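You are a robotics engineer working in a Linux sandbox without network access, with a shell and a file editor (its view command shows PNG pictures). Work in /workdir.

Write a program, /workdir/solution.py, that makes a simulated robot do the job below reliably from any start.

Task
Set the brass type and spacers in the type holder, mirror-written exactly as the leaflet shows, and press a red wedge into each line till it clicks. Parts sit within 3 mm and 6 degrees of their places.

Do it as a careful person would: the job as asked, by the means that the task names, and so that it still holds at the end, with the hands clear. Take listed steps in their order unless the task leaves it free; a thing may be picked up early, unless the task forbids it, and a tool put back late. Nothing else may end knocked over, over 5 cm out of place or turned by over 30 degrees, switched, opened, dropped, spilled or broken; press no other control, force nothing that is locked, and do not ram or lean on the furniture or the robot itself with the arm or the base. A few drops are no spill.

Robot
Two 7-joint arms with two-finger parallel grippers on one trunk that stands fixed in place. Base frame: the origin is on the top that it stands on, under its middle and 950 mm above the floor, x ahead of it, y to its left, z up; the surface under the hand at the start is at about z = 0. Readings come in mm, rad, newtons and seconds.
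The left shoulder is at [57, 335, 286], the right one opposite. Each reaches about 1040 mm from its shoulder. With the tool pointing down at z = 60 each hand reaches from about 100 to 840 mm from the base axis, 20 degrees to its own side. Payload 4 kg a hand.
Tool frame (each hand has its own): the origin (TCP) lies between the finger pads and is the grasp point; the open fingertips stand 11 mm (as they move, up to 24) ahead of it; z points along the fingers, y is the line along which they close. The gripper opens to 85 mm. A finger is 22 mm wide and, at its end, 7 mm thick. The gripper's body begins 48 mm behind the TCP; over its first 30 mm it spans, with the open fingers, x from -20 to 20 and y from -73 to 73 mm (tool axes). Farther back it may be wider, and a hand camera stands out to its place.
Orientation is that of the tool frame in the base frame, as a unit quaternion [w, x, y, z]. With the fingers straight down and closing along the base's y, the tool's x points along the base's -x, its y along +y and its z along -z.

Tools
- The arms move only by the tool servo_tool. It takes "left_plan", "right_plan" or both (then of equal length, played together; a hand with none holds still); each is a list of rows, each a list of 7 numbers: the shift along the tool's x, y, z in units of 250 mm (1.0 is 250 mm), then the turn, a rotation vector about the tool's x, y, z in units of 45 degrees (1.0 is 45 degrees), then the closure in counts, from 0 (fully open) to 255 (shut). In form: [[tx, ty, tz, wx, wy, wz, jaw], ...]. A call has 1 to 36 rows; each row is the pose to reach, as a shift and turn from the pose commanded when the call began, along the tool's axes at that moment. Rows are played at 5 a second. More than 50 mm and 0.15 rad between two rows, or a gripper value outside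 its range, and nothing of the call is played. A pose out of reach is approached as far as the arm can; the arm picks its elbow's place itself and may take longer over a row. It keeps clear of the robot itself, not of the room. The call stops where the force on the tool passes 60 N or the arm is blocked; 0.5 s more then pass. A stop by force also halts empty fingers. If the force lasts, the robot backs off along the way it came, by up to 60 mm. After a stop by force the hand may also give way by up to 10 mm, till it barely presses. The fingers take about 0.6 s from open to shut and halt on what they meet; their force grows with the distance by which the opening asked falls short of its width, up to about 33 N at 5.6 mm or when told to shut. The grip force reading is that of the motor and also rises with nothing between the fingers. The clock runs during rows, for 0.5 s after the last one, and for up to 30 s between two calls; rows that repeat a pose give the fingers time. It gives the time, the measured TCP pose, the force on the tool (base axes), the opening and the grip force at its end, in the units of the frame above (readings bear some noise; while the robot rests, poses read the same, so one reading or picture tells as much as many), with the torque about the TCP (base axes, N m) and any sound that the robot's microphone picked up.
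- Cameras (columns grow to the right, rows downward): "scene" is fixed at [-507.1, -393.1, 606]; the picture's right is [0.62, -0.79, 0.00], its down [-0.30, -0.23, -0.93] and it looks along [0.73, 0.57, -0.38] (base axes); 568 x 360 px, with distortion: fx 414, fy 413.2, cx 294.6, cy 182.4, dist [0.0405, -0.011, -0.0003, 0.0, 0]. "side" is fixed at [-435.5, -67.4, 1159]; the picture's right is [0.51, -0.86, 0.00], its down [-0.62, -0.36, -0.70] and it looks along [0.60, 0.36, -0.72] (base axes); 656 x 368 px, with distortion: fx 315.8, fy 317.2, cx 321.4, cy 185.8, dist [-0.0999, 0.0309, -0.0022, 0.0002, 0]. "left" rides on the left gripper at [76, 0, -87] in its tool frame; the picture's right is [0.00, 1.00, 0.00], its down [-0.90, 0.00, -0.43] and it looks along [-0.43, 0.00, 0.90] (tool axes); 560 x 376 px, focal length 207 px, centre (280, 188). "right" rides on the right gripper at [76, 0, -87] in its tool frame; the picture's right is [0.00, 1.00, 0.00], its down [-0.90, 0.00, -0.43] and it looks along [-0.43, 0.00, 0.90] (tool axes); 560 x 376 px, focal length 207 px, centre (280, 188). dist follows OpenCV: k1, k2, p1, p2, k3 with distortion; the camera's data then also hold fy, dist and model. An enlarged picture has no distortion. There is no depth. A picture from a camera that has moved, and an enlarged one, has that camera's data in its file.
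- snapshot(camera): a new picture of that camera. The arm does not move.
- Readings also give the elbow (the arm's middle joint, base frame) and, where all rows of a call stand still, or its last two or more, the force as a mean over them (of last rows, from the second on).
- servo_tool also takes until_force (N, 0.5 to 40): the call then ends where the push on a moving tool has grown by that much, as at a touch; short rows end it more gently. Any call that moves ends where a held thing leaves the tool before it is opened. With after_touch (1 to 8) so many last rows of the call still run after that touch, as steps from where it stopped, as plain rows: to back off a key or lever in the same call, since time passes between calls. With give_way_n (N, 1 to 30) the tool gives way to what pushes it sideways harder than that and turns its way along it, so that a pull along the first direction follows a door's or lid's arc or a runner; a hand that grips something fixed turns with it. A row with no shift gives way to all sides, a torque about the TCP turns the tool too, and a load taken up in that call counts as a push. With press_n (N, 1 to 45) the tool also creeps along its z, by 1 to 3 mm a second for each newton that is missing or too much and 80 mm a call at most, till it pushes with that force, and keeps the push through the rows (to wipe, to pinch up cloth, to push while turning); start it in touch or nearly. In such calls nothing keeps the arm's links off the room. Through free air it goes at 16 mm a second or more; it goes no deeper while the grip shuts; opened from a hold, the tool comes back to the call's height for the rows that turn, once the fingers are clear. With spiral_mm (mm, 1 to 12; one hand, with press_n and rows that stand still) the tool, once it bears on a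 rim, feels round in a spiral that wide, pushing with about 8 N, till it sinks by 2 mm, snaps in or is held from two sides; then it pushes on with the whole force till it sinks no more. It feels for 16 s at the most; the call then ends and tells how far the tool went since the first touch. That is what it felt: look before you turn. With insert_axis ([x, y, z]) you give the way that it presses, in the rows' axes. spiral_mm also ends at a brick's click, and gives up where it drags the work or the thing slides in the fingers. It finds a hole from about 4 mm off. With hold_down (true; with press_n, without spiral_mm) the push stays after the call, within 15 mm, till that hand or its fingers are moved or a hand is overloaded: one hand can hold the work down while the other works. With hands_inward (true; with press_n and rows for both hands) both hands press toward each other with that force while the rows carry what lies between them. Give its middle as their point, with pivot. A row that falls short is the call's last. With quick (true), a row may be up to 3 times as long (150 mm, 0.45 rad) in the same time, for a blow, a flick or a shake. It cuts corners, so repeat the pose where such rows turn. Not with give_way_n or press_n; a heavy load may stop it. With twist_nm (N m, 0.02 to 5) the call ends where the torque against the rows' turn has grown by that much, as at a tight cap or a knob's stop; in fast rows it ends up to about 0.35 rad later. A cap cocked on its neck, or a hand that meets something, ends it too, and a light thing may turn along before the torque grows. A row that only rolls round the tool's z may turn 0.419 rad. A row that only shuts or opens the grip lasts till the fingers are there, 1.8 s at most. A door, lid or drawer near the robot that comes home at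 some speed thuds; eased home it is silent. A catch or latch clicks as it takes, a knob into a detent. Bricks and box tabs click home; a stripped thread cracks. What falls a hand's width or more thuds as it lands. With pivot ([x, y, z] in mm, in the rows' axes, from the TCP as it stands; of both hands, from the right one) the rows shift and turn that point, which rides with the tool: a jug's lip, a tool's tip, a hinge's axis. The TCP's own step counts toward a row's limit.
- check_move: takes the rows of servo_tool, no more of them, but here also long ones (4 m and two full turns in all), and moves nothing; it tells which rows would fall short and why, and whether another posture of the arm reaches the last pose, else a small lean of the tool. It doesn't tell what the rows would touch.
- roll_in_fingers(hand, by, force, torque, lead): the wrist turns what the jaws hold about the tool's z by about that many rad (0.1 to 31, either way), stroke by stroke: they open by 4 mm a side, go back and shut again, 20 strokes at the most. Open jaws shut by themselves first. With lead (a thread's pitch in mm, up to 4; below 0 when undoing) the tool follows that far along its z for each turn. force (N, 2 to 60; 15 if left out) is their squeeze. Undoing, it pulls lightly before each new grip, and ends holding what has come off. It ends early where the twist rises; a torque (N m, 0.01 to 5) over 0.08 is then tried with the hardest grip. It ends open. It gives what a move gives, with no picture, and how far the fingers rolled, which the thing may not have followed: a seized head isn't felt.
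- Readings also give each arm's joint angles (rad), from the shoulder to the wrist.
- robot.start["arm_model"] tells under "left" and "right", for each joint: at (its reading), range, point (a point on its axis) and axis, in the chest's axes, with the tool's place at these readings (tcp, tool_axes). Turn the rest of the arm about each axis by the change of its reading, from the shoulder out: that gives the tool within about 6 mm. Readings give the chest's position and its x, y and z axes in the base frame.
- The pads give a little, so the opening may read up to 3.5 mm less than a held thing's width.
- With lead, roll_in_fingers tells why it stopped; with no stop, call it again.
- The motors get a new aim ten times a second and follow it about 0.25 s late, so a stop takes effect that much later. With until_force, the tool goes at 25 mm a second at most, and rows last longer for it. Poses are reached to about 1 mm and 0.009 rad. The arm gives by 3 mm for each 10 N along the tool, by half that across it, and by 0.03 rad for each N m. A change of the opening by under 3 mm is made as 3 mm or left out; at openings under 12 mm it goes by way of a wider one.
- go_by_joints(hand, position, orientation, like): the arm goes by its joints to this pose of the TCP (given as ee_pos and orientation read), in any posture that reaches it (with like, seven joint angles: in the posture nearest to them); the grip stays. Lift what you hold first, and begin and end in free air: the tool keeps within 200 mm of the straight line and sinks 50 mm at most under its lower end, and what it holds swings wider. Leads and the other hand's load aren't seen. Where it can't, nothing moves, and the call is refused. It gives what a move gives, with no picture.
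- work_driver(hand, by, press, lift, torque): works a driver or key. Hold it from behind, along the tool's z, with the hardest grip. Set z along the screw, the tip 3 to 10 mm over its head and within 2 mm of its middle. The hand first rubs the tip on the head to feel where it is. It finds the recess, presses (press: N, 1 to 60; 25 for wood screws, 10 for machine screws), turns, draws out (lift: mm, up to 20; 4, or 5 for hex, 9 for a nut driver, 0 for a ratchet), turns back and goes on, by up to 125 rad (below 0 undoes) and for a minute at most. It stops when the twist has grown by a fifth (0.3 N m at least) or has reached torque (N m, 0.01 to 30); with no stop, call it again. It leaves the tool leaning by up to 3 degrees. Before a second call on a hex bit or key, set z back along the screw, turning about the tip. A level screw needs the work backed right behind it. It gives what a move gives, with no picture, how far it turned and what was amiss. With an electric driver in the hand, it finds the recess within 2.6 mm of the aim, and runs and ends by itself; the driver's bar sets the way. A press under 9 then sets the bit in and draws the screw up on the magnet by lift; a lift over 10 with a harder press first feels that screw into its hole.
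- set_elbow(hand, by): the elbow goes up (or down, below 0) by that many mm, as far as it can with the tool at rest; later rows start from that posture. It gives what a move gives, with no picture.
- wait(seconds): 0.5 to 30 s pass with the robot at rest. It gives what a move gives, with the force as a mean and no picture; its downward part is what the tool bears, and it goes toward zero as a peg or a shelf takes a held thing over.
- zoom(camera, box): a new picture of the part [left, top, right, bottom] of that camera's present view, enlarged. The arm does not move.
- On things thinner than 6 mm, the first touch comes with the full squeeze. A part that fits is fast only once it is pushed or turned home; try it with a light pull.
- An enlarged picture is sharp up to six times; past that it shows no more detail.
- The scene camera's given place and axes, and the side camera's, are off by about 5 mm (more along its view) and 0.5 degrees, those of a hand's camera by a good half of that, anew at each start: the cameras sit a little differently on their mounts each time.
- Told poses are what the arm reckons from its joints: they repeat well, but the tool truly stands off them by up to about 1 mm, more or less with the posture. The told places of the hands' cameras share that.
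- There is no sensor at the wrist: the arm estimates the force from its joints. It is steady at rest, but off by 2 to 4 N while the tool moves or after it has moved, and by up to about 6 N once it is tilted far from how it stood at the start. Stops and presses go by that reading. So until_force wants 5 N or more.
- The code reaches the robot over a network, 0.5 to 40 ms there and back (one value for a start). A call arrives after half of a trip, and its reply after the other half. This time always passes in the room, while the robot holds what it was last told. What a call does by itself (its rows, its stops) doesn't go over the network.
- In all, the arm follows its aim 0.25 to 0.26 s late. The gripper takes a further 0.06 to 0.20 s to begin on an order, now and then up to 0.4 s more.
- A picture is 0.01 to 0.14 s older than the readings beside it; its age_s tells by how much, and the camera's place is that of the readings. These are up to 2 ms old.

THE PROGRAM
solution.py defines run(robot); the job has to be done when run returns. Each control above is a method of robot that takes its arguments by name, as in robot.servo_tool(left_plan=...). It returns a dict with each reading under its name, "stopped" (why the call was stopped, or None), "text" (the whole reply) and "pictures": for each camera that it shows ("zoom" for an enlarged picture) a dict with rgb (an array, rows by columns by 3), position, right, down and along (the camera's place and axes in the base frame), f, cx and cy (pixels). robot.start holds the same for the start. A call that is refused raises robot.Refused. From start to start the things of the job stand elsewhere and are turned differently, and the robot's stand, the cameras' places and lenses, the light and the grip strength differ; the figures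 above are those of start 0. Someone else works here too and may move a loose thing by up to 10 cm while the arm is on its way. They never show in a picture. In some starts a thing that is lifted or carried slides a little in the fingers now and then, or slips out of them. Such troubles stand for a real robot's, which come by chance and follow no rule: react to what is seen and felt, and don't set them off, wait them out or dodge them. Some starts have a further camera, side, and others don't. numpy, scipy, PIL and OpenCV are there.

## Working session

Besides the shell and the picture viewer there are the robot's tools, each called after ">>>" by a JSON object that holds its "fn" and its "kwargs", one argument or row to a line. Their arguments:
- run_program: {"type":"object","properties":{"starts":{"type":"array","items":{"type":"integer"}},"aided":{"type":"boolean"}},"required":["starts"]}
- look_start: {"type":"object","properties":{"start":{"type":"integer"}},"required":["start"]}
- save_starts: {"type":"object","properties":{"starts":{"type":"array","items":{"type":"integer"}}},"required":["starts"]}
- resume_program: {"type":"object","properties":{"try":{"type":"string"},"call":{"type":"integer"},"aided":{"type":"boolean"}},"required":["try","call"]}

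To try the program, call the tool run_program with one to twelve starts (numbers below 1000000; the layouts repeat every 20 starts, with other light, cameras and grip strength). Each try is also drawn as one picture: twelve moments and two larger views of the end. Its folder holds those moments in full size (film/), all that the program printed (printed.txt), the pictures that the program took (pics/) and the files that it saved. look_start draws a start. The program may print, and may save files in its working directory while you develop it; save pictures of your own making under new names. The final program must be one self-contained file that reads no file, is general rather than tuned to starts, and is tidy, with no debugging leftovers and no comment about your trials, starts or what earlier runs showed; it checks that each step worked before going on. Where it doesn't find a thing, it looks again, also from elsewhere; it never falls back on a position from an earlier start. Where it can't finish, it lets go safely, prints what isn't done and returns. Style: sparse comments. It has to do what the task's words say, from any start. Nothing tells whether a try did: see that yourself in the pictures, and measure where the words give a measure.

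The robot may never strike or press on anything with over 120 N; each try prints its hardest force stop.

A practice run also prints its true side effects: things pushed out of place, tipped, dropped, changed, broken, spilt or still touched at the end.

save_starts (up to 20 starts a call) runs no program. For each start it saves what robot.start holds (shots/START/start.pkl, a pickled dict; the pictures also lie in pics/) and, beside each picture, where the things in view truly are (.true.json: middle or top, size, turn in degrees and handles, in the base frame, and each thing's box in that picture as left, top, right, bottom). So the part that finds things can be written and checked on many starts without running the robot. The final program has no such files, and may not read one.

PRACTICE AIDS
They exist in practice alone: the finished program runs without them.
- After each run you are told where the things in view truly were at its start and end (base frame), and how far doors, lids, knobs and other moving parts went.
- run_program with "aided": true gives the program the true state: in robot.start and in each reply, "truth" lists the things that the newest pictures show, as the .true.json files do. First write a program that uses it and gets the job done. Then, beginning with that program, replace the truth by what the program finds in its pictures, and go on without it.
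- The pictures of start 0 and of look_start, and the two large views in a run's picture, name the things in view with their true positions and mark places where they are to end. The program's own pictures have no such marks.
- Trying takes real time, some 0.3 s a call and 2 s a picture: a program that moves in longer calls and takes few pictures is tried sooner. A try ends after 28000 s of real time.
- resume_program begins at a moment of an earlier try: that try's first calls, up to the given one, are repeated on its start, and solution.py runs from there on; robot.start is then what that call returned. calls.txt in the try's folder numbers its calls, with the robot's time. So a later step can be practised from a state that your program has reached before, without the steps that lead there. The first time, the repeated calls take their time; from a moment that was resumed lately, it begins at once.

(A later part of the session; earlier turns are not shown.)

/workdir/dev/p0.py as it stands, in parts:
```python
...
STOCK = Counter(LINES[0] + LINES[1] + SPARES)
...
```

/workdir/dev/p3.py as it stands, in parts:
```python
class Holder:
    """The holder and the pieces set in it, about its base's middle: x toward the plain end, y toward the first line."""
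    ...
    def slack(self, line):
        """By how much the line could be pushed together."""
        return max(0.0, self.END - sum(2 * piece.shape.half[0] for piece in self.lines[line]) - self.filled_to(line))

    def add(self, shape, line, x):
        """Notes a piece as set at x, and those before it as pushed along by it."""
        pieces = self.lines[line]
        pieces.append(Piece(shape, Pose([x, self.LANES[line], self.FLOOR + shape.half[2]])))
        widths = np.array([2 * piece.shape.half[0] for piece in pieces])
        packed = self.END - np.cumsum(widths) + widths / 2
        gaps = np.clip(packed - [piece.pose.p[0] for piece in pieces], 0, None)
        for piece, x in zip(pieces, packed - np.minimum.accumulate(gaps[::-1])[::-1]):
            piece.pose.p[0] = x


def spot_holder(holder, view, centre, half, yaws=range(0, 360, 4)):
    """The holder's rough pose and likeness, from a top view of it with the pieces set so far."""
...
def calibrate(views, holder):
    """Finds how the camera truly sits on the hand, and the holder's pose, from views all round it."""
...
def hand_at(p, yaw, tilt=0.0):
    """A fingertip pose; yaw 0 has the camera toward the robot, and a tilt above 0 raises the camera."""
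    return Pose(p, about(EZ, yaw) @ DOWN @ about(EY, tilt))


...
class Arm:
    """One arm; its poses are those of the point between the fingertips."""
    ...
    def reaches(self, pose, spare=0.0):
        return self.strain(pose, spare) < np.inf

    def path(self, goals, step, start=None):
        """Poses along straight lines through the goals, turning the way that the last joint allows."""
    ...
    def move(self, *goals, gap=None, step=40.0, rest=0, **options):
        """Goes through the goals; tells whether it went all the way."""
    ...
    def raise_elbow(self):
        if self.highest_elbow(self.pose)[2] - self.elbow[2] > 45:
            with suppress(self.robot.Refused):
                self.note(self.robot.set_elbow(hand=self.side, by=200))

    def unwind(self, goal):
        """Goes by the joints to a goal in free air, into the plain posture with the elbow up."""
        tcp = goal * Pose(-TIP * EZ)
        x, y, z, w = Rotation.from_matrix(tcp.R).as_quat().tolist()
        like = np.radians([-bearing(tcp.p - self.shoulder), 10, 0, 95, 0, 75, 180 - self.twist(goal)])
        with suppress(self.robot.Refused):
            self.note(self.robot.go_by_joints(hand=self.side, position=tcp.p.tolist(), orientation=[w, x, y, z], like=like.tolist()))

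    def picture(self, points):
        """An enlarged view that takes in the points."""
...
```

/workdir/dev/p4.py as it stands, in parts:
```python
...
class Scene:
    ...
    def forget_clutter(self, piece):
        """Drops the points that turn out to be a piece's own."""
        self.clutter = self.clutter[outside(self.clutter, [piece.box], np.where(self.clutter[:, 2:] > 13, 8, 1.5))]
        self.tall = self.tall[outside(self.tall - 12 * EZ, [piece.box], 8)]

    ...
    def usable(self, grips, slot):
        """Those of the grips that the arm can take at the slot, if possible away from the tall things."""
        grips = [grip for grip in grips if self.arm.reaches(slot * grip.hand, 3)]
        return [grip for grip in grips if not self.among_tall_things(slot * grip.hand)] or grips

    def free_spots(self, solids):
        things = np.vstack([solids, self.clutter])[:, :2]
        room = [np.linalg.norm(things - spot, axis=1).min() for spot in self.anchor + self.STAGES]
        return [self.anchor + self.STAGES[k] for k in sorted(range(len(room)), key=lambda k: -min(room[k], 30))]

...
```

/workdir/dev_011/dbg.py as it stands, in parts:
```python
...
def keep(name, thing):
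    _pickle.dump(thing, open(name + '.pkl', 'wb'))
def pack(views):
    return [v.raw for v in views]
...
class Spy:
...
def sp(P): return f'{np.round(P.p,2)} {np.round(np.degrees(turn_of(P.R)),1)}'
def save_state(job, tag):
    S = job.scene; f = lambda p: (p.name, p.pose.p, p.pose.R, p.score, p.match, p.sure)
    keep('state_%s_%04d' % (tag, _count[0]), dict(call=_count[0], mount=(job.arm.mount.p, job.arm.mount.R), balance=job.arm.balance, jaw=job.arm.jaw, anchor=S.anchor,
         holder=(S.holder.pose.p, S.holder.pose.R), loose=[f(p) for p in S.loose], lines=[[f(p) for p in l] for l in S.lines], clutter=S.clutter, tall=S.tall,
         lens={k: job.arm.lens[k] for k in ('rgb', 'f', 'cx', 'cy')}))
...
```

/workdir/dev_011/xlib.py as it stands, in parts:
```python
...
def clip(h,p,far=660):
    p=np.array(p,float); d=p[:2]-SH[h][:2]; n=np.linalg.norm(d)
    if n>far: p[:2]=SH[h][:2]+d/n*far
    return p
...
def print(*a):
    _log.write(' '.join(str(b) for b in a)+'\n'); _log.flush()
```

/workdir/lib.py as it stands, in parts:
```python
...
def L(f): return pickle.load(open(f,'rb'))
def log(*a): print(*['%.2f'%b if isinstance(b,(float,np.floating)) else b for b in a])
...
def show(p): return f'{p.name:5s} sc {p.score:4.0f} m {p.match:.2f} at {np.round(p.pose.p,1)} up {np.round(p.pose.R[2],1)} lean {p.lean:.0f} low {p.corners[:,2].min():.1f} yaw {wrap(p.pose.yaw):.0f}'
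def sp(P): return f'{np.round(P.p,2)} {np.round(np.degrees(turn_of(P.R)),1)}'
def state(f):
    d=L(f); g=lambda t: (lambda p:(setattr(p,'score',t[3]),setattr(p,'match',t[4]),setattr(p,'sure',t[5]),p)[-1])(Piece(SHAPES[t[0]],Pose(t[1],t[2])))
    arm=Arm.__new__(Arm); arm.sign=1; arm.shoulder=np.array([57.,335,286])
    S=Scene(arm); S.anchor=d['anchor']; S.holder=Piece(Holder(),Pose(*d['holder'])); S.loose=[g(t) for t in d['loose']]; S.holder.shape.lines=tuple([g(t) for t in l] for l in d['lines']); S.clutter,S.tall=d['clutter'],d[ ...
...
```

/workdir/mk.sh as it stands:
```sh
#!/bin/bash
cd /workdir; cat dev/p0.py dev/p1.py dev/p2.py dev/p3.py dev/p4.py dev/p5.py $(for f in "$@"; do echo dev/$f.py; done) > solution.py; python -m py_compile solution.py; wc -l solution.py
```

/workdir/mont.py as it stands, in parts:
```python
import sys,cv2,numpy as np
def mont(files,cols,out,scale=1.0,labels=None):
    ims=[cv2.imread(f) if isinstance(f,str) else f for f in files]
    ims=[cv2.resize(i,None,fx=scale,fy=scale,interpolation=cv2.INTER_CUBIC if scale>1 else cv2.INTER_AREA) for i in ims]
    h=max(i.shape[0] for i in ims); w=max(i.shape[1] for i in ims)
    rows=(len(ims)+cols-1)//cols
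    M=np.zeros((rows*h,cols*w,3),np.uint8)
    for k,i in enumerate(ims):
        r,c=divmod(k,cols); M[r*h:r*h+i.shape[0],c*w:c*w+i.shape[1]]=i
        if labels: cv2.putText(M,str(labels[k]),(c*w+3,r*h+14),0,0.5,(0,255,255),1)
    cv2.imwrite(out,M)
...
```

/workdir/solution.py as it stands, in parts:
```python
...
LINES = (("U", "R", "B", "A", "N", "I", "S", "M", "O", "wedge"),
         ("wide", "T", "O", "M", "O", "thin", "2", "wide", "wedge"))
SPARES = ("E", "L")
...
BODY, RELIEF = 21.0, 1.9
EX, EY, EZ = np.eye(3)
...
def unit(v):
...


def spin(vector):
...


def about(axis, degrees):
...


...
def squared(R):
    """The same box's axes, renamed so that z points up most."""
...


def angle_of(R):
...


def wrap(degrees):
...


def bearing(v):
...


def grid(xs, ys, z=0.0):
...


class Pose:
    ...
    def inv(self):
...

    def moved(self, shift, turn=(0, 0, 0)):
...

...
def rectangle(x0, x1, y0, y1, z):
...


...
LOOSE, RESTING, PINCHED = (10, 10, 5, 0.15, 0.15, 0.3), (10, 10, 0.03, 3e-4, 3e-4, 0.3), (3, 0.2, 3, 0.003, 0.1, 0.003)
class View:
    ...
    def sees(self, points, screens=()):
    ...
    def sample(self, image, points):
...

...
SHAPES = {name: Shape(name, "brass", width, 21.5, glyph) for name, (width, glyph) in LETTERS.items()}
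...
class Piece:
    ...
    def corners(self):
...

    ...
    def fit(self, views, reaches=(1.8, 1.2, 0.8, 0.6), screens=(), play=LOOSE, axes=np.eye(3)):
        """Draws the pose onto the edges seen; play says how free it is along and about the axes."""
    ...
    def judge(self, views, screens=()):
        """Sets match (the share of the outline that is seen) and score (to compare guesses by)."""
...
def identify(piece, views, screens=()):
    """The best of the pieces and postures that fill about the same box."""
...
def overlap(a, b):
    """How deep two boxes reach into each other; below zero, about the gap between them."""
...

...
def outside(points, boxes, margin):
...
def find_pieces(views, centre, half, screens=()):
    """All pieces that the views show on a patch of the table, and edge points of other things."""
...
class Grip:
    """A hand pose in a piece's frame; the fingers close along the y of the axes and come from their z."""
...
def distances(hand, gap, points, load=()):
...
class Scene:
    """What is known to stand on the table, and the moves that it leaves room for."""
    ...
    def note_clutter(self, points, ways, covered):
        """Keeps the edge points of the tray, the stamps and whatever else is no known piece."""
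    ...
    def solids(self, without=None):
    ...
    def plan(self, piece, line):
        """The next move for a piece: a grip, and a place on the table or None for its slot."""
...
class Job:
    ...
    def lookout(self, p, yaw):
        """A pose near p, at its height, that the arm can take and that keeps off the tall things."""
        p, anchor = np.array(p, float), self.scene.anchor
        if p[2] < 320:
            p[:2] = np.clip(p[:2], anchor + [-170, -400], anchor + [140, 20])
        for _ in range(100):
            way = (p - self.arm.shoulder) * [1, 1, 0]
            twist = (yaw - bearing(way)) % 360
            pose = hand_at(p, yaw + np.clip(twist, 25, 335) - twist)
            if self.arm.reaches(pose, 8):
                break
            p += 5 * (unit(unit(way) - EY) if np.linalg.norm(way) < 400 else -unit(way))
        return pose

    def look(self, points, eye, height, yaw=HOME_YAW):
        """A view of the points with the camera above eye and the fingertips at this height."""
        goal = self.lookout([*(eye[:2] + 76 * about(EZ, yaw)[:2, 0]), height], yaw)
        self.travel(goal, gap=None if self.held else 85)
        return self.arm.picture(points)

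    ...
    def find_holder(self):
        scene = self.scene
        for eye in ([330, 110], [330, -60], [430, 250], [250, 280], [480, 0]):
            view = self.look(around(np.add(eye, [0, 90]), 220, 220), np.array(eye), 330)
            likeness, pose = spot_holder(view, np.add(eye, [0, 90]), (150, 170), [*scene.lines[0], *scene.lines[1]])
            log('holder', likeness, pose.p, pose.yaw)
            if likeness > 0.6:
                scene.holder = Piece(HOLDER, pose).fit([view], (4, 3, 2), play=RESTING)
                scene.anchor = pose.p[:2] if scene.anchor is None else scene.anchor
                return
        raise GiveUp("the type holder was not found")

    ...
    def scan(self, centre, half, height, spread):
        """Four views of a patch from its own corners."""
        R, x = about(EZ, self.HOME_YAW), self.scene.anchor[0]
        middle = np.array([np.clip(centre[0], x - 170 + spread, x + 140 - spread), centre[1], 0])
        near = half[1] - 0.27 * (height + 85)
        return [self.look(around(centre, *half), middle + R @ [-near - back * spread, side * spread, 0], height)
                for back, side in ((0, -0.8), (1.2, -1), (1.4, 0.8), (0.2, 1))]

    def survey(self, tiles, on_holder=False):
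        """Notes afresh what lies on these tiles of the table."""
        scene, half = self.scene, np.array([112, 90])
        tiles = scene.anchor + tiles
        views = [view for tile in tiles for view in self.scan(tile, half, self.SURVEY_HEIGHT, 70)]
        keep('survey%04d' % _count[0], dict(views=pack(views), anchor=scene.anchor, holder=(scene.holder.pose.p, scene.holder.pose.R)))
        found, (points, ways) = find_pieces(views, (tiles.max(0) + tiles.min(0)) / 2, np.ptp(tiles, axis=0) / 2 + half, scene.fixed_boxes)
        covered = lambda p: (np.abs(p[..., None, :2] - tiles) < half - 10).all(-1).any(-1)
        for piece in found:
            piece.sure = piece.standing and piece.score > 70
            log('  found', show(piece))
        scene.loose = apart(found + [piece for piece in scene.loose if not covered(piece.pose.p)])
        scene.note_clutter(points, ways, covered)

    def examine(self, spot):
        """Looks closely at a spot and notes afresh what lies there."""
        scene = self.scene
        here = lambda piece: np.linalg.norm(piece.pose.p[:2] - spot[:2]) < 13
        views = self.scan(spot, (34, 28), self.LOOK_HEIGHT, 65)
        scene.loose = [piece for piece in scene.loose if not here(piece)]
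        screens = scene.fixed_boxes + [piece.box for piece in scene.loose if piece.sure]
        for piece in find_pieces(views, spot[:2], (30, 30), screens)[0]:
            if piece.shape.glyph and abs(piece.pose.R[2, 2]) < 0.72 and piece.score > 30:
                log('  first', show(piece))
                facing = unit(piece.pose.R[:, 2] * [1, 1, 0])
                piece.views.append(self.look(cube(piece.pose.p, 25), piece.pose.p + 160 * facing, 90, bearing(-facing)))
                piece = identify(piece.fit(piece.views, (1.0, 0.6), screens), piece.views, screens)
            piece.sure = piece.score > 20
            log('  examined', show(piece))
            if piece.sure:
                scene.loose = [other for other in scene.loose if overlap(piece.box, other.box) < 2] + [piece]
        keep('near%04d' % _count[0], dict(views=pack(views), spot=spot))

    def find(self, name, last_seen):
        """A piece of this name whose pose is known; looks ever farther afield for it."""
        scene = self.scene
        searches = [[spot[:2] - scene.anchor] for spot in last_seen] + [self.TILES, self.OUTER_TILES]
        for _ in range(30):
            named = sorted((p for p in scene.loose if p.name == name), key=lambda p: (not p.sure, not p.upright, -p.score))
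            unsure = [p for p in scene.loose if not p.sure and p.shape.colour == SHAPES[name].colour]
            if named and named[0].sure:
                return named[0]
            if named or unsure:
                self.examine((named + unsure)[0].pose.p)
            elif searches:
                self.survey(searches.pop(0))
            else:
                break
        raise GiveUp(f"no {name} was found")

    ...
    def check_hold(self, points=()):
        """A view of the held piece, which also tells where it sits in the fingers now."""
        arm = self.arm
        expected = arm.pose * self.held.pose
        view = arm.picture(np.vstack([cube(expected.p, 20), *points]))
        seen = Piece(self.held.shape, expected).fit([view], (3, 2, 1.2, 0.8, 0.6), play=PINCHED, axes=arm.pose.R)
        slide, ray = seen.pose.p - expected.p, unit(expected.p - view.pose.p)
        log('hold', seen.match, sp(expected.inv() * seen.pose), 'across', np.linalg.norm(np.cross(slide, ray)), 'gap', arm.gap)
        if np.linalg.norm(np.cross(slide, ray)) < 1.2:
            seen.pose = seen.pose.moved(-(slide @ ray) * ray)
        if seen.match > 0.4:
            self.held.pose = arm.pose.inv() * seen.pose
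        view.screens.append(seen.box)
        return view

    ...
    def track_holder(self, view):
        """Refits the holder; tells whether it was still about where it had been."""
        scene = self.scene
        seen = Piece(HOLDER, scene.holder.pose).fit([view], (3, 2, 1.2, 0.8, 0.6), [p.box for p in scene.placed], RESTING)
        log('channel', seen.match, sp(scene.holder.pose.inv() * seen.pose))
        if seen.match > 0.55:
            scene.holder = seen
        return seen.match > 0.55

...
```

```bash
cd /workdir; cat > dev/p5.py <<'E'


# ---------------------------------------------------------------- the job

class GiveUp(Exception):
    pass


class Mishap(Exception):
    """A step went wrong in a way that can be put right."""


def around(centre, x, y, heights=(0, 30)):
    return np.vstack([rectangle(-x, x, -y, y, z) for z in heights]) + [centre[0], centre[1], 0]


def cube(centre, half):
    return around(centre, half, half, (centre[2] - half / 2, centre[2] + half / 2))


def plausible(piece):
    return piece.match > (0.5 if piece.shape.glyph and piece.standing else 0.38)


class Job:
    HOME_YAW, LOOK_HEIGHT, SURVEY_HEIGHT = 90.0, 105.0, 165.0
    TILES = (-70, -165), (-70, -325), (115, -325), (115, -165), (115, -5)
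    OUTER_TILES = (-70, -5), (-70, 100), (115, 100), (115, -440), (-70, -440)

    def __init__(self, robot):
        self.robot, self.arm, self.forme = robot, Arm(robot, "left"), Holder()
        self.scene, self.held = Scene(self.arm), None
        self.last_seen, self.dropped, self.pad_give = None, False, []

    # Getting about

    def clear_the_way(self):
        other = Arm(self.robot, "right")
        for arm in (other, self.arm):
            arm.move(Pose([*arm.pose.p[:2], max(arm.pose.p[2], 340)], arm.pose.R))
        other.move(hand_at([250, -470, 400], -130))

    def rise(self, height):
        self.go(Pose([*self.arm.pose.p[:2], max(height, self.arm.pose.p[2])], self.arm.pose.R))

    def go(self, *goals, step=None, **options):
        """Moves the hand, and notices if it loses what it holds."""
        arm, start = self.arm, self.arm.pose.p
        done = arm.move(*goals, step=step or (25 if self.held else 40), **options)
        if self.held and arm.stopped:
            arm.move(rest=2)
        if self.held and arm.gap < np.ptp(self.held.corners[:, 1]) - 2.5:
            log('LOST', self.held.name, arm.gap, arm.pose.p)
            back = (start - arm.pose.p) * [1, 1, 0]
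            self.held, self.dropped = None, True
            self.last_seen = arm.pose.p + unit(back) * min(35, np.linalg.norm(back))
            self.rise(75)
            raise Mishap
        return done

    def safe_height(self, goal, gap):
        """The lowest height at which the hand and its load clear everything on the way to the goal."""
        arm, scene = self.arm, self.scene
        load = [(Pose(self.held.pose.p), np.abs(self.held.pose.R) @ self.held.shape.half)] if self.held else []
        things = np.vstack([scene.solids(), scene.clutter]) if scene.holder else np.zeros((0, 3))
        height = max(arm.pose.p[2], goal.p[2], 45)
        while True:
            ways = [Pose([*pose.p[:2], height], pose.R) for pose in (arm.pose, goal)]
            checks = (distances(pose, gap, things, load) for pose in arm.path(ways, 15, ways[0]))
            if all(min(gaps.min(initial=99), lowest - 20) > 8 for gaps, lowest in checks):
                return height
            height += 10

    def travel(self, goal, gap=None):
        arm = self.arm
        for attempt in range(3):
            if self.scene.holder and (attempt == 2 or arm.wrist_flipped and (attempt or not self.held)):
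                self.rise(150)
                middle = [self.scene.anchor[0] + 40, self.scene.anchor[1] - 150, 330]
                self.go(Pose(middle, arm.pose.R))
                arm.unwind(hand_at(middle, self.HOME_YAW))
            arm.raise_elbow()
            height = self.safe_height(goal, max(arm.gap, gap or 0)) + 60 * attempt
            if height > arm.pose.p[2] + 3 and gap is not None:
                self.rise(height)
            ways = [Pose([*end.p[:2], height], end.R) for end in (arm.pose, goal) if height > end.p[2] + 3 for _ in range(2)]
            if self.go(*ways, goal, gap=gap, rest=2):
                return
            log('TRAVEL failed', attempt, arm.stopped, arm.miss(goal), arm.joints)
        raise Mishap

    def lookout(self, p, yaw):
        """A pose near p, at its height, that the arm can take and that keeps off the tall things."""
        p, anchor = np.array(p, float), self.scene.anchor
        if p[2] < 320:
            p[:2] = np.clip(p[:2], anchor + [-170, -400], anchor + [140, 20])
        for _ in range(100):
            way = (p - self.arm.shoulder) * [1, 1, 0]
            twist = (yaw - bearing(way)) % 360
            pose = hand_at(p, yaw + np.clip(twist, 30, 330) - twist)
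            if self.arm.reaches(pose, 8):
                break
            p += 5 * (unit(unit(way) - EY) if np.linalg.norm(way) < 400 else -unit(way))
        return pose

    def look(self, points, eye, height, yaw=HOME_YAW):
        """A view of the points with the camera above eye and the fingertips at this height."""
        goal = self.lookout([*(eye[:2] + 76 * about(EZ, yaw)[:2, 0]), height], yaw)
        self.travel(goal, gap=None if self.held else 85)
        view = self.arm.picture(points)
        if self.held:
            view.screens.append((self.arm.pose * self.held.pose, self.held.shape.half + 3))
        return view

    # Finding things

    def find_holder(self):
        scene = self.scene
        looks = [(eye, 330) for eye in ([330, 110], [330, -60], [430, 250], [250, 280], [480, 0])]
        if scene.holder:
            looks.insert(0, (scene.holder.pose.p[:2] - [0, 90], 130))
        for eye, height in looks:
            middle = np.add(eye, [0, 90])
            view = self.look(around(middle, 220, 220), np.array(eye), height)
            likeness, pose = spot_holder(self.forme, view, middle, (150, 170))
            log('holder', likeness, pose.p, pose.yaw)
            if likeness > 0.6:
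                scene.holder = Piece(self.forme, pose).fit([view], (4, 3, 2), play=RESTING)
                scene.anchor = pose.p[:2] if scene.anchor is None else scene.anchor
                return
        raise GiveUp("the type holder was not found")

    def track_holder(self, views):
        """Refits the holder; tells whether it was still about where it had been."""
        holder = self.scene.holder
        screens = [(holder.pose * piece.pose, piece.shape.half) for piece in self.forme.pieces]
        seen = Piece(self.forme, holder.pose).fit(views, screens=screens, play=RESTING)
        log('channel', seen.match, Piece(self.forme, seen.pose).judge(views, screens, seen.pose.R[:, 0]).match, sp(holder.pose.inv() * seen.pose))
        found = seen.match > 0.45 and seen.judge(views, screens, across=seen.pose.R[:, 0]).match > 0.35
        if found:
            holder.pose = seen.pose
        return found

    def calibrate_camera(self):
        holder, views = self.scene.holder, []
        for yaw, height, side in ((30, 200, 50), (120, 200, -50), (210, 200, 50), (290, 200, -40),
                                  (270, 90, 0), (180, 90, 0), (90, 90, 0), (20, 90, 0)):
            eye = holder.pose.p - 25 * EY + about(EZ, yaw) @ [-55, side, 0]
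            views.append(self.look(holder.pose(rectangle(-100, 100, -48, 48, Holder.TOP)), eye, height, yaw))
        mount = calibrate(views, holder)
        log('mount', sp(mount), 'holder', sp(holder.pose), 'match', holder.match, [round(Piece(self.forme, holder.pose).judge([v]).match, 2) for v in views])
        if min(holder.judge([view]).match for view in views) < 0.35:
            return False
        rib = holder.pose(grid(np.arange(-70, 70, 2), np.arange(-8, 9), Holder.TOP))
        self.arm.mount, self.arm.balance = mount, 125 / np.mean([view.sample(view.rgb, rib) for view in views[:4]], (0, 1, 2))
        return True

    def scan(self, centre, half, height, spread, top):
        """Four views of a patch from its own corners."""
        R, x = about(EZ, self.HOME_YAW), self.scene.anchor[0]
        middle = np.array([np.clip(centre[0], x - 170 + spread, x + 140 - spread), centre[1], 0])
        near = half[1] - 0.27 * (height + 85)
        return [self.look(around(centre, *half, (0, top - 7)), middle + R @ [-near - back * spread, side * spread, 0], height)
                for back, side in ((0, -0.8), (1.2, -1), (1.4, 0.8), (0.2, 1))]

    def top_near(self, spot, reach):
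        """The greatest height at which a loose piece's top can be near the spot."""
        return 37 if outside(np.array([[*spot[:2], 0]]), [self.scene.holder.box], reach)[0] else 66

    def take_stock(self, views, centre, half, covered, hints, top):
        """Notes afresh the pieces on a patch of the table."""
        scene = self.scene
        beyond = [piece for piece in scene.loose if not covered(piece.pose.p)]
        fixed = [scene.holder] + [p for p in beyond if p.sure and (np.abs(p.pose.p[:2] - centre) < half + 40).all()]
        known = []
        for piece in scene.loose:
            seeing = [view for view in views if view.sees(piece.pose.p)]
            if piece.sure and piece not in beyond:
                again = Piece(piece.shape, piece.pose).fit(seeing, (1.8, 1.2, 0.8, 0.6), scene.holder.boxes)
                if again.match > 0.38 and angle_of(again.pose.R @ piece.pose.R.T) < 8:
                    again.pose.R, again.sure = piece.pose.R, True
                    known.append(again)
        found, cloud = find_pieces(views, centre, half, fixed, known, hints, top)
        scene.loose = [piece for piece in found if covered(piece.pose.p)]
        scene.loose += [p for p in beyond if all(overlap(p.box, other.box) < 2 for other in scene.loose)]
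        scene.loose += [p for p in found if not covered(p.pose.p) and all(overlap(p.box, other.box) < 2 for other in scene.loose)]
        return [piece for piece in found if piece in scene.loose and not piece.sure], cloud

    def survey(self, tiles, anywhere=False):
        """Looks over tiles of the table; anywhere takes in the top of the holder too."""
        scene, half = self.scene, np.array([112, 90])
        tiles = scene.anchor + tiles
        top = max(self.top_near(tile, 90) for tile in tiles) if anywhere else 37
        views = [view for tile in tiles for view in self.scan(tile, half, self.SURVEY_HEIGHT, 70, top)]
        keep('survey%04d' % _count[0], dict(views=pack(views), anchor=scene.anchor, holder=(scene.holder.pose.p, scene.holder.pose.R), tiles=tiles, top=top, state=snapshot(self)))
        if top > 37:
            self.check_line_ends()

        def covered(points):
            return (np.abs(points[..., None, :2] - tiles) < half - 10).all(-1).any(-1)

        centre, reach = (tiles.max(0) + tiles.min(0)) / 2, np.ptp(tiles, axis=0) / 2 + half
        found, (points, ways) = self.take_stock(views, centre, reach, covered, (), top)
        for piece in found:
            piece.sure = piece.standing and piece.score > 70 and covered(piece.pose.p)
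            log('  found', show(piece))
        scene.note_clutter(points, ways, covered)

    def examine(self, spot):
        """Looks closely at a spot and notes afresh what lies there."""
        scene, half, top = self.scene, np.array([30, 30]), self.top_near(spot, 15)
        views = self.scan(spot, (34, 28), self.LOOK_HEIGHT + top - 37, 65, top)
        keep('near%04d' % _count[0], dict(views=pack(views), spot=spot, top=top, state=snapshot(self)))

        def covered(point):
            return np.linalg.norm(point[:2] - spot[:2]) < 18

        scene.loose = [piece for piece in scene.loose if np.linalg.norm(piece.pose.p[:2] - spot[:2]) > 8]
        for piece in self.take_stock(views, spot[:2], half, covered, [spot], top)[0]:
            scene.loose.remove(piece)
            if covered(piece.pose.p) and piece.shape.glyph and abs(piece.pose.R[2, 2]) < 0.72 and piece.score > 22:
                log('  first', show(piece))
                facing = unit(piece.pose.R[:, 2] * [1, 1, 0])
                side_view = self.look(cube(piece.pose.p, 25), piece.pose.p + 160 * facing, 90, bearing(-facing))
                screens = scene.holder.boxes + [other.box for other in scene.loose if other.sure]
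                piece = identify(piece.fit([*piece.views, side_view], (1.0, 0.6), screens), [*piece.views, side_view], screens)
            piece.sure = covered(piece.pose.p) and piece.score > (14 if piece.shape.colour == "grey" else 22)
            log('  examined', show(piece), piece.sure)
            if piece.sure:
                scene.forget_clutter(piece)
            if piece.sure or not covered(piece.pose.p) and piece.score > 22:
                scene.loose.append(piece)

    def stand_in_for(self, name):
        """A lying letter of about this width that was taken for one of which there are too many."""
        counts, shape = Counter(piece.name for piece in self.scene.loose + self.forme.pieces if piece.sure), SHAPES[name]
        for piece in self.scene.loose:
            if (piece.sure and shape.glyph and piece.shape.glyph and not piece.standing
                    and counts[piece.name] > STOCK[piece.name] and abs(piece.shape.half[0] - shape.half[0]) < 1.3):
                piece.shape = shape
                return piece

    def find(self, name):
        """A piece of this name whose pose is known; looks ever farther afield for it."""
        scene, searches = self.scene, [self.TILES, self.OUTER_TILES, self.TILES]
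        if self.last_seen is not None:
            searches.insert(0, [self.last_seen[:2] - scene.anchor])
        if self.dropped:
            self.dropped = False
            self.survey(searches.pop(0), anywhere=True)
        for _ in range(60):
            named = sorted((p for p in scene.loose if p.name == name), key=lambda p: (not p.sure, not p.upright, -p.score))
            if named and named[0].sure:
                return named[0]
            if piece := self.stand_in_for(name):
                return piece
            unsure = sorted((p for p in scene.loose if not p.sure and (p.shape.colour == "red") == (name == "wedge")),
                            key=lambda p: (p.shape.colour != SHAPES[name].colour, -p.score))
            if named or unsure:
                self.examine((named + unsure)[0].pose.p)
            elif searches:
                self.survey(searches.pop(0), anywhere=True)
            else:
                break
        raise GiveUp(f"no {name} was found")

    def view_holder(self):
        """Two views of the whole holder, which is refitted to them."""
        for _ in range(2):
            holder = self.scene.holder
            points = holder.pose(around([0, 0], 95, 48, [30]))
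            views = [self.look(points, holder.pose.p + [side, -50, 0], 110) for side in (-35, 35)]
            if self.track_holder(views):
                break
            self.find_holder()
        return views

    def still_set(self, piece, views):
        holder = self.scene.holder
        screens = [(holder.pose * pose, half) for pose, half in self.forme.boxes if pose is not piece.pose]
        seen = Piece(piece.shape, holder.pose * piece.pose).fit(views, (2, 1.2, 0.8, 0.6), screens, RESTING)
        off = (holder.pose * piece.pose).inv() * seen.pose
        log('  still', piece.name, seen.match, sp(off))
        return seen.match > (0.42 if piece.shape.glyph else 0.3) and np.linalg.norm(off.p) < 3 and angle_of(off.R) < 6

    def check_line_ends(self):
        """Takes pieces that were knocked out of an open line's end off the list of those set."""
        views = self.view_holder()
        for pieces in self.forme.lines:
            while pieces and pieces[-1].name != "wedge" and not self.still_set(pieces[-1], views):
                self.scene.loose.append(Piece(pieces[-1].shape, self.scene.holder.pose * pieces.pop().pose))

    # Handling pieces

    def pick(self, piece, grip):
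        arm, scene = self.arm, self.scene
        hand = piece.pose * grip.hand
        up = unit(EZ - hand.R[2, 1] * hand.R[:, 1])
        clear = (piece.corners @ up).max() - hand.p @ up + 11 * abs(hand.R[:, 0] @ up)
        self.travel(hand.moved((clear + 14) * up), gap=grip.gap)
        view = arm.picture(cube(piece.pose.p, 22))
        others = scene.holder.boxes + [other.box for other in scene.loose if other is not piece and other.sure]
        seen = Piece(piece.shape, piece.pose).fit([view], screens=others, play=RESTING)
        log('hover', show(seen), 'shift', seen.pose.p - piece.pose.p, wrap(seen.pose.yaw - piece.pose.yaw))
        piece.sure, self.last_seen = False, piece.pose.p
        if not plausible(seen):
            raise Mishap
        hand = seen.pose * grip.hand
        self.go(hand.moved((clear + 4) * up))
        self.go(hand, until_force=8)
        miss = hand.inv()(arm.pose.p)
        if np.linalg.norm(miss) < 3:
            self.go(gap=0)
        excess = arm.gap - grip.width - np.median(self.pad_give or [0])
        log('closed', arm.gap, grip.width, excess, miss, arm.force)
        rolled = piece.shape.colour == "grey" and abs(grip.hand.R[0, 1]) < 0.5 and 0.6 < excess * np.sign(20.5 - grip.width) < 1.5
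        if rolled or not -3.5 < excess < 1.5:
            self.go(gap=grip.gap)
            self.go(arm.aim.moved((clear + 14) * up))
            if rolled:
                piece.pose, piece.sure = seen.pose * Pose(R=about(EX, 90)), True
            raise Mishap
        if piece.shape.glyph and piece.upright and grip.width == BODY:
            self.pad_give.append(arm.gap - BODY)
        self.held = Piece(piece.shape, (grip.hand * Pose(miss * [1, 0, 1])).inv())
        scene.loose.remove(piece)
        self.go(arm.aim.moved((clear + 14) * up))

    def check_hold(self, points=()):
        """A view of the held piece, which also tells where it sits in the fingers now."""
        arm = self.arm
        expected = arm.pose * self.held.pose
        view = arm.picture(np.vstack([cube(expected.p, 22), *points]))
        slides = [(x, z, turn) for x in (0, -4, 4) for z in (0, 4, 8) for turn in (0, -12, 12, -26, 26)]
        fits = []
        for x, z, turn in slides:
            guess = expected.moved(arm.pose.R @ [x, 0, z], np.radians(turn) * arm.pose.R[:, 1])
            fits.append(Piece(self.held.shape, guess).fit([view], play=PINCHED, axes=arm.pose.R))
            if fits[0].match > 0.68:
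                break
        seen = max(fits, key=lambda fit: fit.score + 12 * (fit is fits[0]))
        slide, ray = seen.pose.p - expected.p, unit(expected.p - view.pose.p)
        log('hold', seen.match, fits[0].match, sp(expected.inv() * seen.pose), 'across', np.linalg.norm(np.cross(slide, ray)), 'gap', arm.gap)
        if np.linalg.norm(np.cross(slide, ray)) < 1.2 and abs(slide @ ray) < 3:
            seen.pose = seen.pose.moved(-(slide @ ray) * ray)
        if seen.match > 0.4:
            self.held.pose = arm.pose.inv() * seen.pose
        view.screens.append(seen.box)
        return view

    def release(self):
        arm = self.arm
        piece, self.held = Piece(self.held.shape, arm.pose * self.held.pose), None
        self.go(gap=np.ptp(piece.corners @ arm.pose.R[:, 1]) + 7)
        self.go(arm.aim.moved(30 * EZ), rest=1)
        self.last_seen = piece.pose.p
        return piece

    def put_down(self, goal):
        """Stands the held piece on the table; it has to be looked at again before it is trusted."""
        self.travel(goal.moved(14 * EZ) * self.held.pose.inv())
        self.check_hold()
        hand = goal * self.held.pose.inv()
        if not self.arm.reaches(hand):
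            hand = Pose(goal.p, self.arm.pose.R) * Pose(-self.held.pose.p)
        lowest = min((hand * self.held.pose)(self.held.shape.corners)[:, 2].min(), distances(hand, self.arm.gap, np.zeros((0, 3)))[1])
        hand = hand.moved(-lowest * EZ)
        self.go(hand.moved(7 * EZ))
        self.go(hand.moved(-0.3 * EZ), until_force=6, step=2)
        log('put', self.arm.pose.p - hand.p, self.arm.force)
        self.scene.loose.append(self.release())

    def put_aside(self):
        scene = self.scene
        now = self.arm.pose * self.held.pose
        flat = squared(now.R)
        level = spin(np.arccos(min(1, flat[2, 2])) * unit(np.cross(flat[:, 2], EZ))) @ now.R
        self.put_down(Pose([*scene.free_spots(scene.solids())[0], np.abs(level[2]) @ self.held.shape.half], level))

    def beside(self, slot):
        return self.scene.holder.pose(around([slot.p[0], slot.p[1] / 3], 45, 40, [Holder.TOP]))

    def fit_to_set(self):
        """Whether the held piece sits in the fingers so that they stay off the rim and the piece before."""
        shape, hand = self.held.shape, self.held.pose.inv()
        tips = hand([[11, 0, 0], [-11, 0, 0]])
        return (tips[:, 2].min() + shape.half[2] > Holder.TOP - Holder.FLOOR + 0.5 and tips[:, 0].max() < shape.half[0] + 2
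                and tips[:, 2].min() < shape.half[2] - 2 and -hand.R[2, 2] > 0.9)

    def line_up(self, slot, shift):
        """Brings the held piece to a place above its slot, by sight."""
        def goal():
            return self.scene.holder.pose * slot.moved(shift) * self.held.pose.inv()

        for _ in range(5):
            if not (self.fit_to_set() and self.arm.reaches(goal())):
                break
            self.travel(goal())
            if not self.track_holder([self.check_hold([self.beside(slot)])]):
                self.find_holder()
            elif self.arm.miss(goal()) < 4 and self.fit_to_set():
                return
        raise Mishap

    def insert(self, line):
        arm, scene, shape = self.arm, self.scene, self.held.shape
        slot, wedge = self.forme.slot(shape, line), shape.name == "wedge"
        back = 0 if wedge else 4

        def hand(x, y, z):
            return scene.holder.pose * slot.moved([x, y, z]) * self.held.pose.inv()

        for side in (0, 0.7, -0.7, 1.4, -1.4):
            self.line_up(slot, [-back, 0, 28])
            self.go(hand(-back, side, 25))
            self.go(hand(-back, side, 0.2), until_force=7, step=5)
            height = (arm.pose.p - hand(0, 0, 0).p)[2]
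            log('lowered', hand(-back, 0, 0).inv()(arm.pose.p), arm.force)
            if height < (6 if wedge else 3):
                break
            self.go(arm.aim.moved(12 * EZ))
        else:
            raise Mishap
        if not wedge:
            self.go(hand(self.forme.slack(line) + 0.5, side / 2, height + 0.2), step=2.5)
            log('slid', self.forme.slack(line), hand(0, 0, 0).inv()(arm.pose.p), arm.force)
        piece = self.release()
        view = arm.picture(self.beside(slot))
        view.screens.append(piece.box)
        tracked = self.track_holder([view])
        view.screens.pop()
        piece.pose = scene.holder.pose * slot.moved(max(0, height) * wedge * EZ)
        piece.fit([view], screens=scene.holder.boxes, play=RESTING)
        log('SET', shape.name, piece.match, sp((scene.holder.pose * slot).inv() * piece.pose))
        piece.sure = tracked and plausible(piece) and scene.seated(piece, line)
        scene.loose.append(piece)
        if not tracked:
            self.view_holder()
        return piece

    def press_wedge(self, wedge):
        """Presses on the wedge with the shut fingers; tells whether it clicked."""
        arm, shape = self.arm, wedge.shape
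        top = Pose(wedge.pose.p, self.scene.holder.pose.R) * Pose(shape.half[2] * EZ)
        grips = [Grip(shape, np.eye(3), 2 if tilt < 0 else 5, shape.half[2], tilt) for tilt in (0, -8, -15)]
        hand = top * (self.scene.usable(grips, top) or grips)[0].hand
        self.travel(hand.moved(14 * EZ), gap=0)
        self.go(hand.moved(-2.5 * EZ), until_force=6)
        log('touch', arm.pose.p - hand.p, arm.force)
        for force in (18, 32, 45):
            if not arm.clicked and arm.force[2] > 2.5:
                self.go(press_n=force, rest=5)
                log('press', force, arm.pose.p - hand.p, arm.force, arm.clicked)
        self.go(hand.moved(22 * EZ), rest=1)
        return arm.clicked

    def make_room(self, piece, line):
        """Moves away a neighbour that keeps the fingers from the piece."""
        def distance(other):
            return np.linalg.norm(other.pose.p - piece.pose.p)

        for other in sorted((p for p in self.scene.loose if p is not piece and distance(p) < 50), key=distance):
            if not other.sure:
                return self.examine(other.pose.p)
            if other.name not in SPARES and (plan := self.scene.plan(other, line, aside=True)):
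                other.pose, grip, goal = plan
                self.pick(other, grip)
                return self.put_down(goal)
        piece.sure = False

    def advance(self, name, line):
        """Takes one step toward having this piece in the line's next place."""
        scene = self.scene
        seated = [piece for piece in scene.loose if piece.name == name and piece.sure and scene.seated(piece, line)]
        piece = seated[0] if seated else self.find(name)
        if not scene.seated(piece, line):
            if not (plan := scene.plan(piece, line)):
                return self.make_room(piece, line)
            piece.pose, grip, goal = plan
            self.arm.clicked = False
            self.pick(piece, grip)
            return self.put_down(goal) if goal else self.insert(line)
        if name == "wedge" and not self.press_wedge(piece):
            piece.sure = False
            return self.view_holder()
        scene.loose.remove(piece)
        self.forme.add(piece.shape, line, scene.holder.pose.inv()(piece.pose.p)[0])
        self.last_seen = None
        save_state(self, name)

    def set_type(self):
        self.clear_the_way()
        for _ in range(3):
            self.find_holder()
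            if self.calibrate_camera():
                break
        else:
            raise GiveUp("the hand's camera could not be matched to the holder")
        self.survey(self.TILES)
        save_state(self, 'start')
        self.set_lines()

    def set_lines(self):
        steps = Counter()
        for line, names in enumerate(LINES):
            while (count := len(self.forme.lines[line])) < len(names):
                steps[line, count] += 1
                if steps[line, count] > 14:
                    raise GiveUp(f"the {names[count]} could not be set in line {line + 1}")
                log('=====', names[count])
                try:
                    if self.held:
                        self.put_aside()
                    self.advance(names[count], line)
                except Mishap:
                    log('MISHAP', _tb.format_exc().split('\n')[-4].strip()[:90])

    def faults(self):
        views = self.view_holder()
        return [f"the {piece.name} in line {line + 1} is not seen in its place"
                for line, pieces in enumerate(self.forme.lines) for piece in pieces if not self.still_set(piece, views)]

    def withdraw(self):
        """Puts down what the hand still holds and takes the hand up, clear of everything."""
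        with suppress(Mishap, self.robot.Refused):
            if self.held:
                self.put_aside()
        with suppress(Mishap, self.robot.Refused):
            self.rise(140)
            if self.scene.holder and not self.held:
                self.travel(self.lookout([*(self.scene.anchor + [40, -120]), 250], self.HOME_YAW), gap=85)


def run(robot):
    job = Job(robot)
    try:
        job.set_type()
        faults = job.faults()
    except (GiveUp, Mishap, robot.Refused) as trouble:
        faults = [str(trouble) or "the arm could not get where it had to"]
        faults += [f"line {line + 1} still lacks {' '.join(names[len(done):])}"
                   for line, (names, done) in enumerate(zip(LINES, job.forme.lines)) if len(done) < len(names)]
    job.withdraw()
    print("Not done: " + "; ".join(faults) if faults else "Both lines are set and their wedges have clicked.")
E
python - <<'E'
s=open('/workdir/dev/dbg.py').read()
a=s.index('def save_state')
s=s[:a]+'''def snapshot(job):
    S = job.scene; f = lambda p: (p.name, p.pose.p.copy(), p.pose.R.copy(), p.score, p.match, p.sure)
    return dict(call=_count[0], mount=(job.arm.mount.p, job.arm.mount.R), balance=job.arm.balance, jaw=job.arm.jaw, anchor=S.anchor,
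         holder=(S.holder.pose.p, S.holder.pose.R), loose=[f(p) for p in S.loose], lines=[[f(p) for p in l] for l in job.forme.lines], clutter=S.clutter, tall=S.tall, give=job.pad_give)
def save_state(job, tag):
    keep('state_%s_%04d' % (tag, _count[0]), snapshot(job))
def load_state(job, d):
    def g(t):
        p = Piece(SHAPES[t[0]], Pose(t[1], t[2])); p.score, p.match, p.sure = t[3:]; return p
    S = job.scene; _count[0] += d['call']; job.arm.mount = Pose(*d['mount']); job.arm.balance = d['balance']; job.arm.jaw = d['jaw']; S.anchor = d['anchor']
    S.holder = Piece(job.forme, Pose(*d['holder'])); S.loose = [g(t) for t in d['loose']]; job.forme.lines = tuple([g(t) for t in l] for l in d['lines']); S.clutter, S.tall = d['clutter'], d['tall']; job.pad_give = d.get('give', [])
_run = run
def run(robot):
    try: _run(Spy(robot))
    except Exception: log(_tb.format_exc()); print('CRASH')
'''
open('/workdir/dev/dbg.py','w').write(s)
s=open('/workdir/dev/p3.py').read()
s=s.replace('''        pieces.append(Piece(shape, Pose([x, self.LANES[line], self.FLOOR + shape.half[2]])))
''','''        pieces.append(Piece(shape, Pose([x, self.LANES[line], self.FLOOR + shape.half[2] - 1.4 * (shape.name == "wedge")])))
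        pieces[-1].sure = True
''')
open('/workdir/dev/p3.py','w').write(s)
s=open('/workdir/lib.py').read()
s=s.replace("d=L(f); g=","d=L(f) if isinstance(f,str) else f; g=")
open('/workdir/lib.py','w').write(s)
E
grep -n "LOST\|left the tool" runs/011_start2/log.txt | head -3; grep -B1 -A2 "left the tool" runs/011_start2/moves.txt | cut -c1-330; ./mk.sh dbg; python -m pyflakes solution.py 2>/dev/null | head
```

```text
48:[100 407] TEXT ['stopped in row 8 (left hand): the held thing left the tool; the commanded pose is now the measured one']
49:[101 409] LOST B 0.00 [393.84 264.33  67.1 ] None
99 servo_tool 1 t 144.8 p [446.3, 98.8, 70.2] F [0.7, -0.5, -2.3] w 20.8 j [0.278, 0.684, -0.393, 1.806, 0.377, 0.726, 0.691] el [315.1, 263.2, 614.0] 
100 servo_tool 11 t 146.7 p [394.0, 264.2, 91.0] F [-1.6, -1.2, -1.0] w 0.0 j [-0.141, 0.473, -0.429, 2.152, 0.342, 0.576, 0.956] el [247.1, 362.9, 662.1] ['stopped in row 8 (left hand): the held thing left the tool; the commanded pose is now the measured one']
101 servo_tool 3 t 147.8 p [393.8, 264.5, 91.1] F [-0.7, -1.6, 1.5] w 0.0 j [-0.14, 0.473, -0.429, 2.152, 0.344, 0.578, 0.956] el [247.1, 362.0, 662.1] 
102 servo_tool 1 t 148.6 p [393.6, 264.9, 129.1] F [0.4, 0.7, -0.6] w 0.0 j [-0.197, 0.389, -0.49, 2.107, 0.272, 0.702, 1.021] el [212.4, 366.9, 675.9] 
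1743 solution.py
```

```bash
cd /workdir; sed -i 's/unit(back) \* min(35, np.linalg.norm(back))/unit(back) * min(60, np.linalg.norm(back))/' dev/p5.py; ./mk.sh dbg; cat > t12.py <<'E'
from lib import *
S=state('runs/011_start8/state_start_0063.pkl')
for p in S.loose[:40]:
    if not p.upright or p.name in('U','wide'): 
        t=time.time(); print(show(p)); S.plan(p,0); print('%.1f'%(time.time()-t))
E
python t12.py | cut -c1-170
```

```text
1743 solution.py
U     sc   71 m 0.68 at [ 208.9 -122.2    8.5] up [-1. -0.  0.] lean 1 low 0.1 yaw 177
plan U 64.95 ('[1.12 0.   0.25] [ 0. 90.  0.]', 192, 30.0) [421.   111.     8.12] [ 80.2  61.5 -80.2]
0.6
wide  sc   57 m 0.60 at [253.9 -65.5  19.2] up [ 0. -0.  1.] lean 1 low 8.8 yaw 90
plan wide 2.58 ('[0. 0. 2.] [180.   0.   0.]', 172, 29.0) None
0.2
I     sc   60 m 0.66 at [200.2 -44.4   4.9] up [ 1. -0.  0.] lean 0 low 0.4 yaw 5
plan I 73.29 ('[  0.1    0.   -11.75] [ 127.3    0.  -127.3]', 43, 30.0) [421.  111.    4.4] [ 58.1 -75.7  58.1]
0.4
wedge sc   60 m 0.67 at [282.1 -26.6   6.3] up [ 1.  0. -0.] lean 1 low -0.8 yaw 71
plan wedge 68.37 ('[ 0.1   0.   -4.35] [ -0. -90.  -0.]', 118, 30.0) [421.  111.    6.9] [ 58.1 -75.7  58.1]
1.4
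wide  sc   48 m 0.65 at [ 300.7 -265.5   18.8] up [ 0. -0.  1.] lean 0 low 8.7 yaw 90
plan wide 2.58 ('[0. 0. 2.] [180.   0.   0.]', 172, 29.0) None
0.2
```

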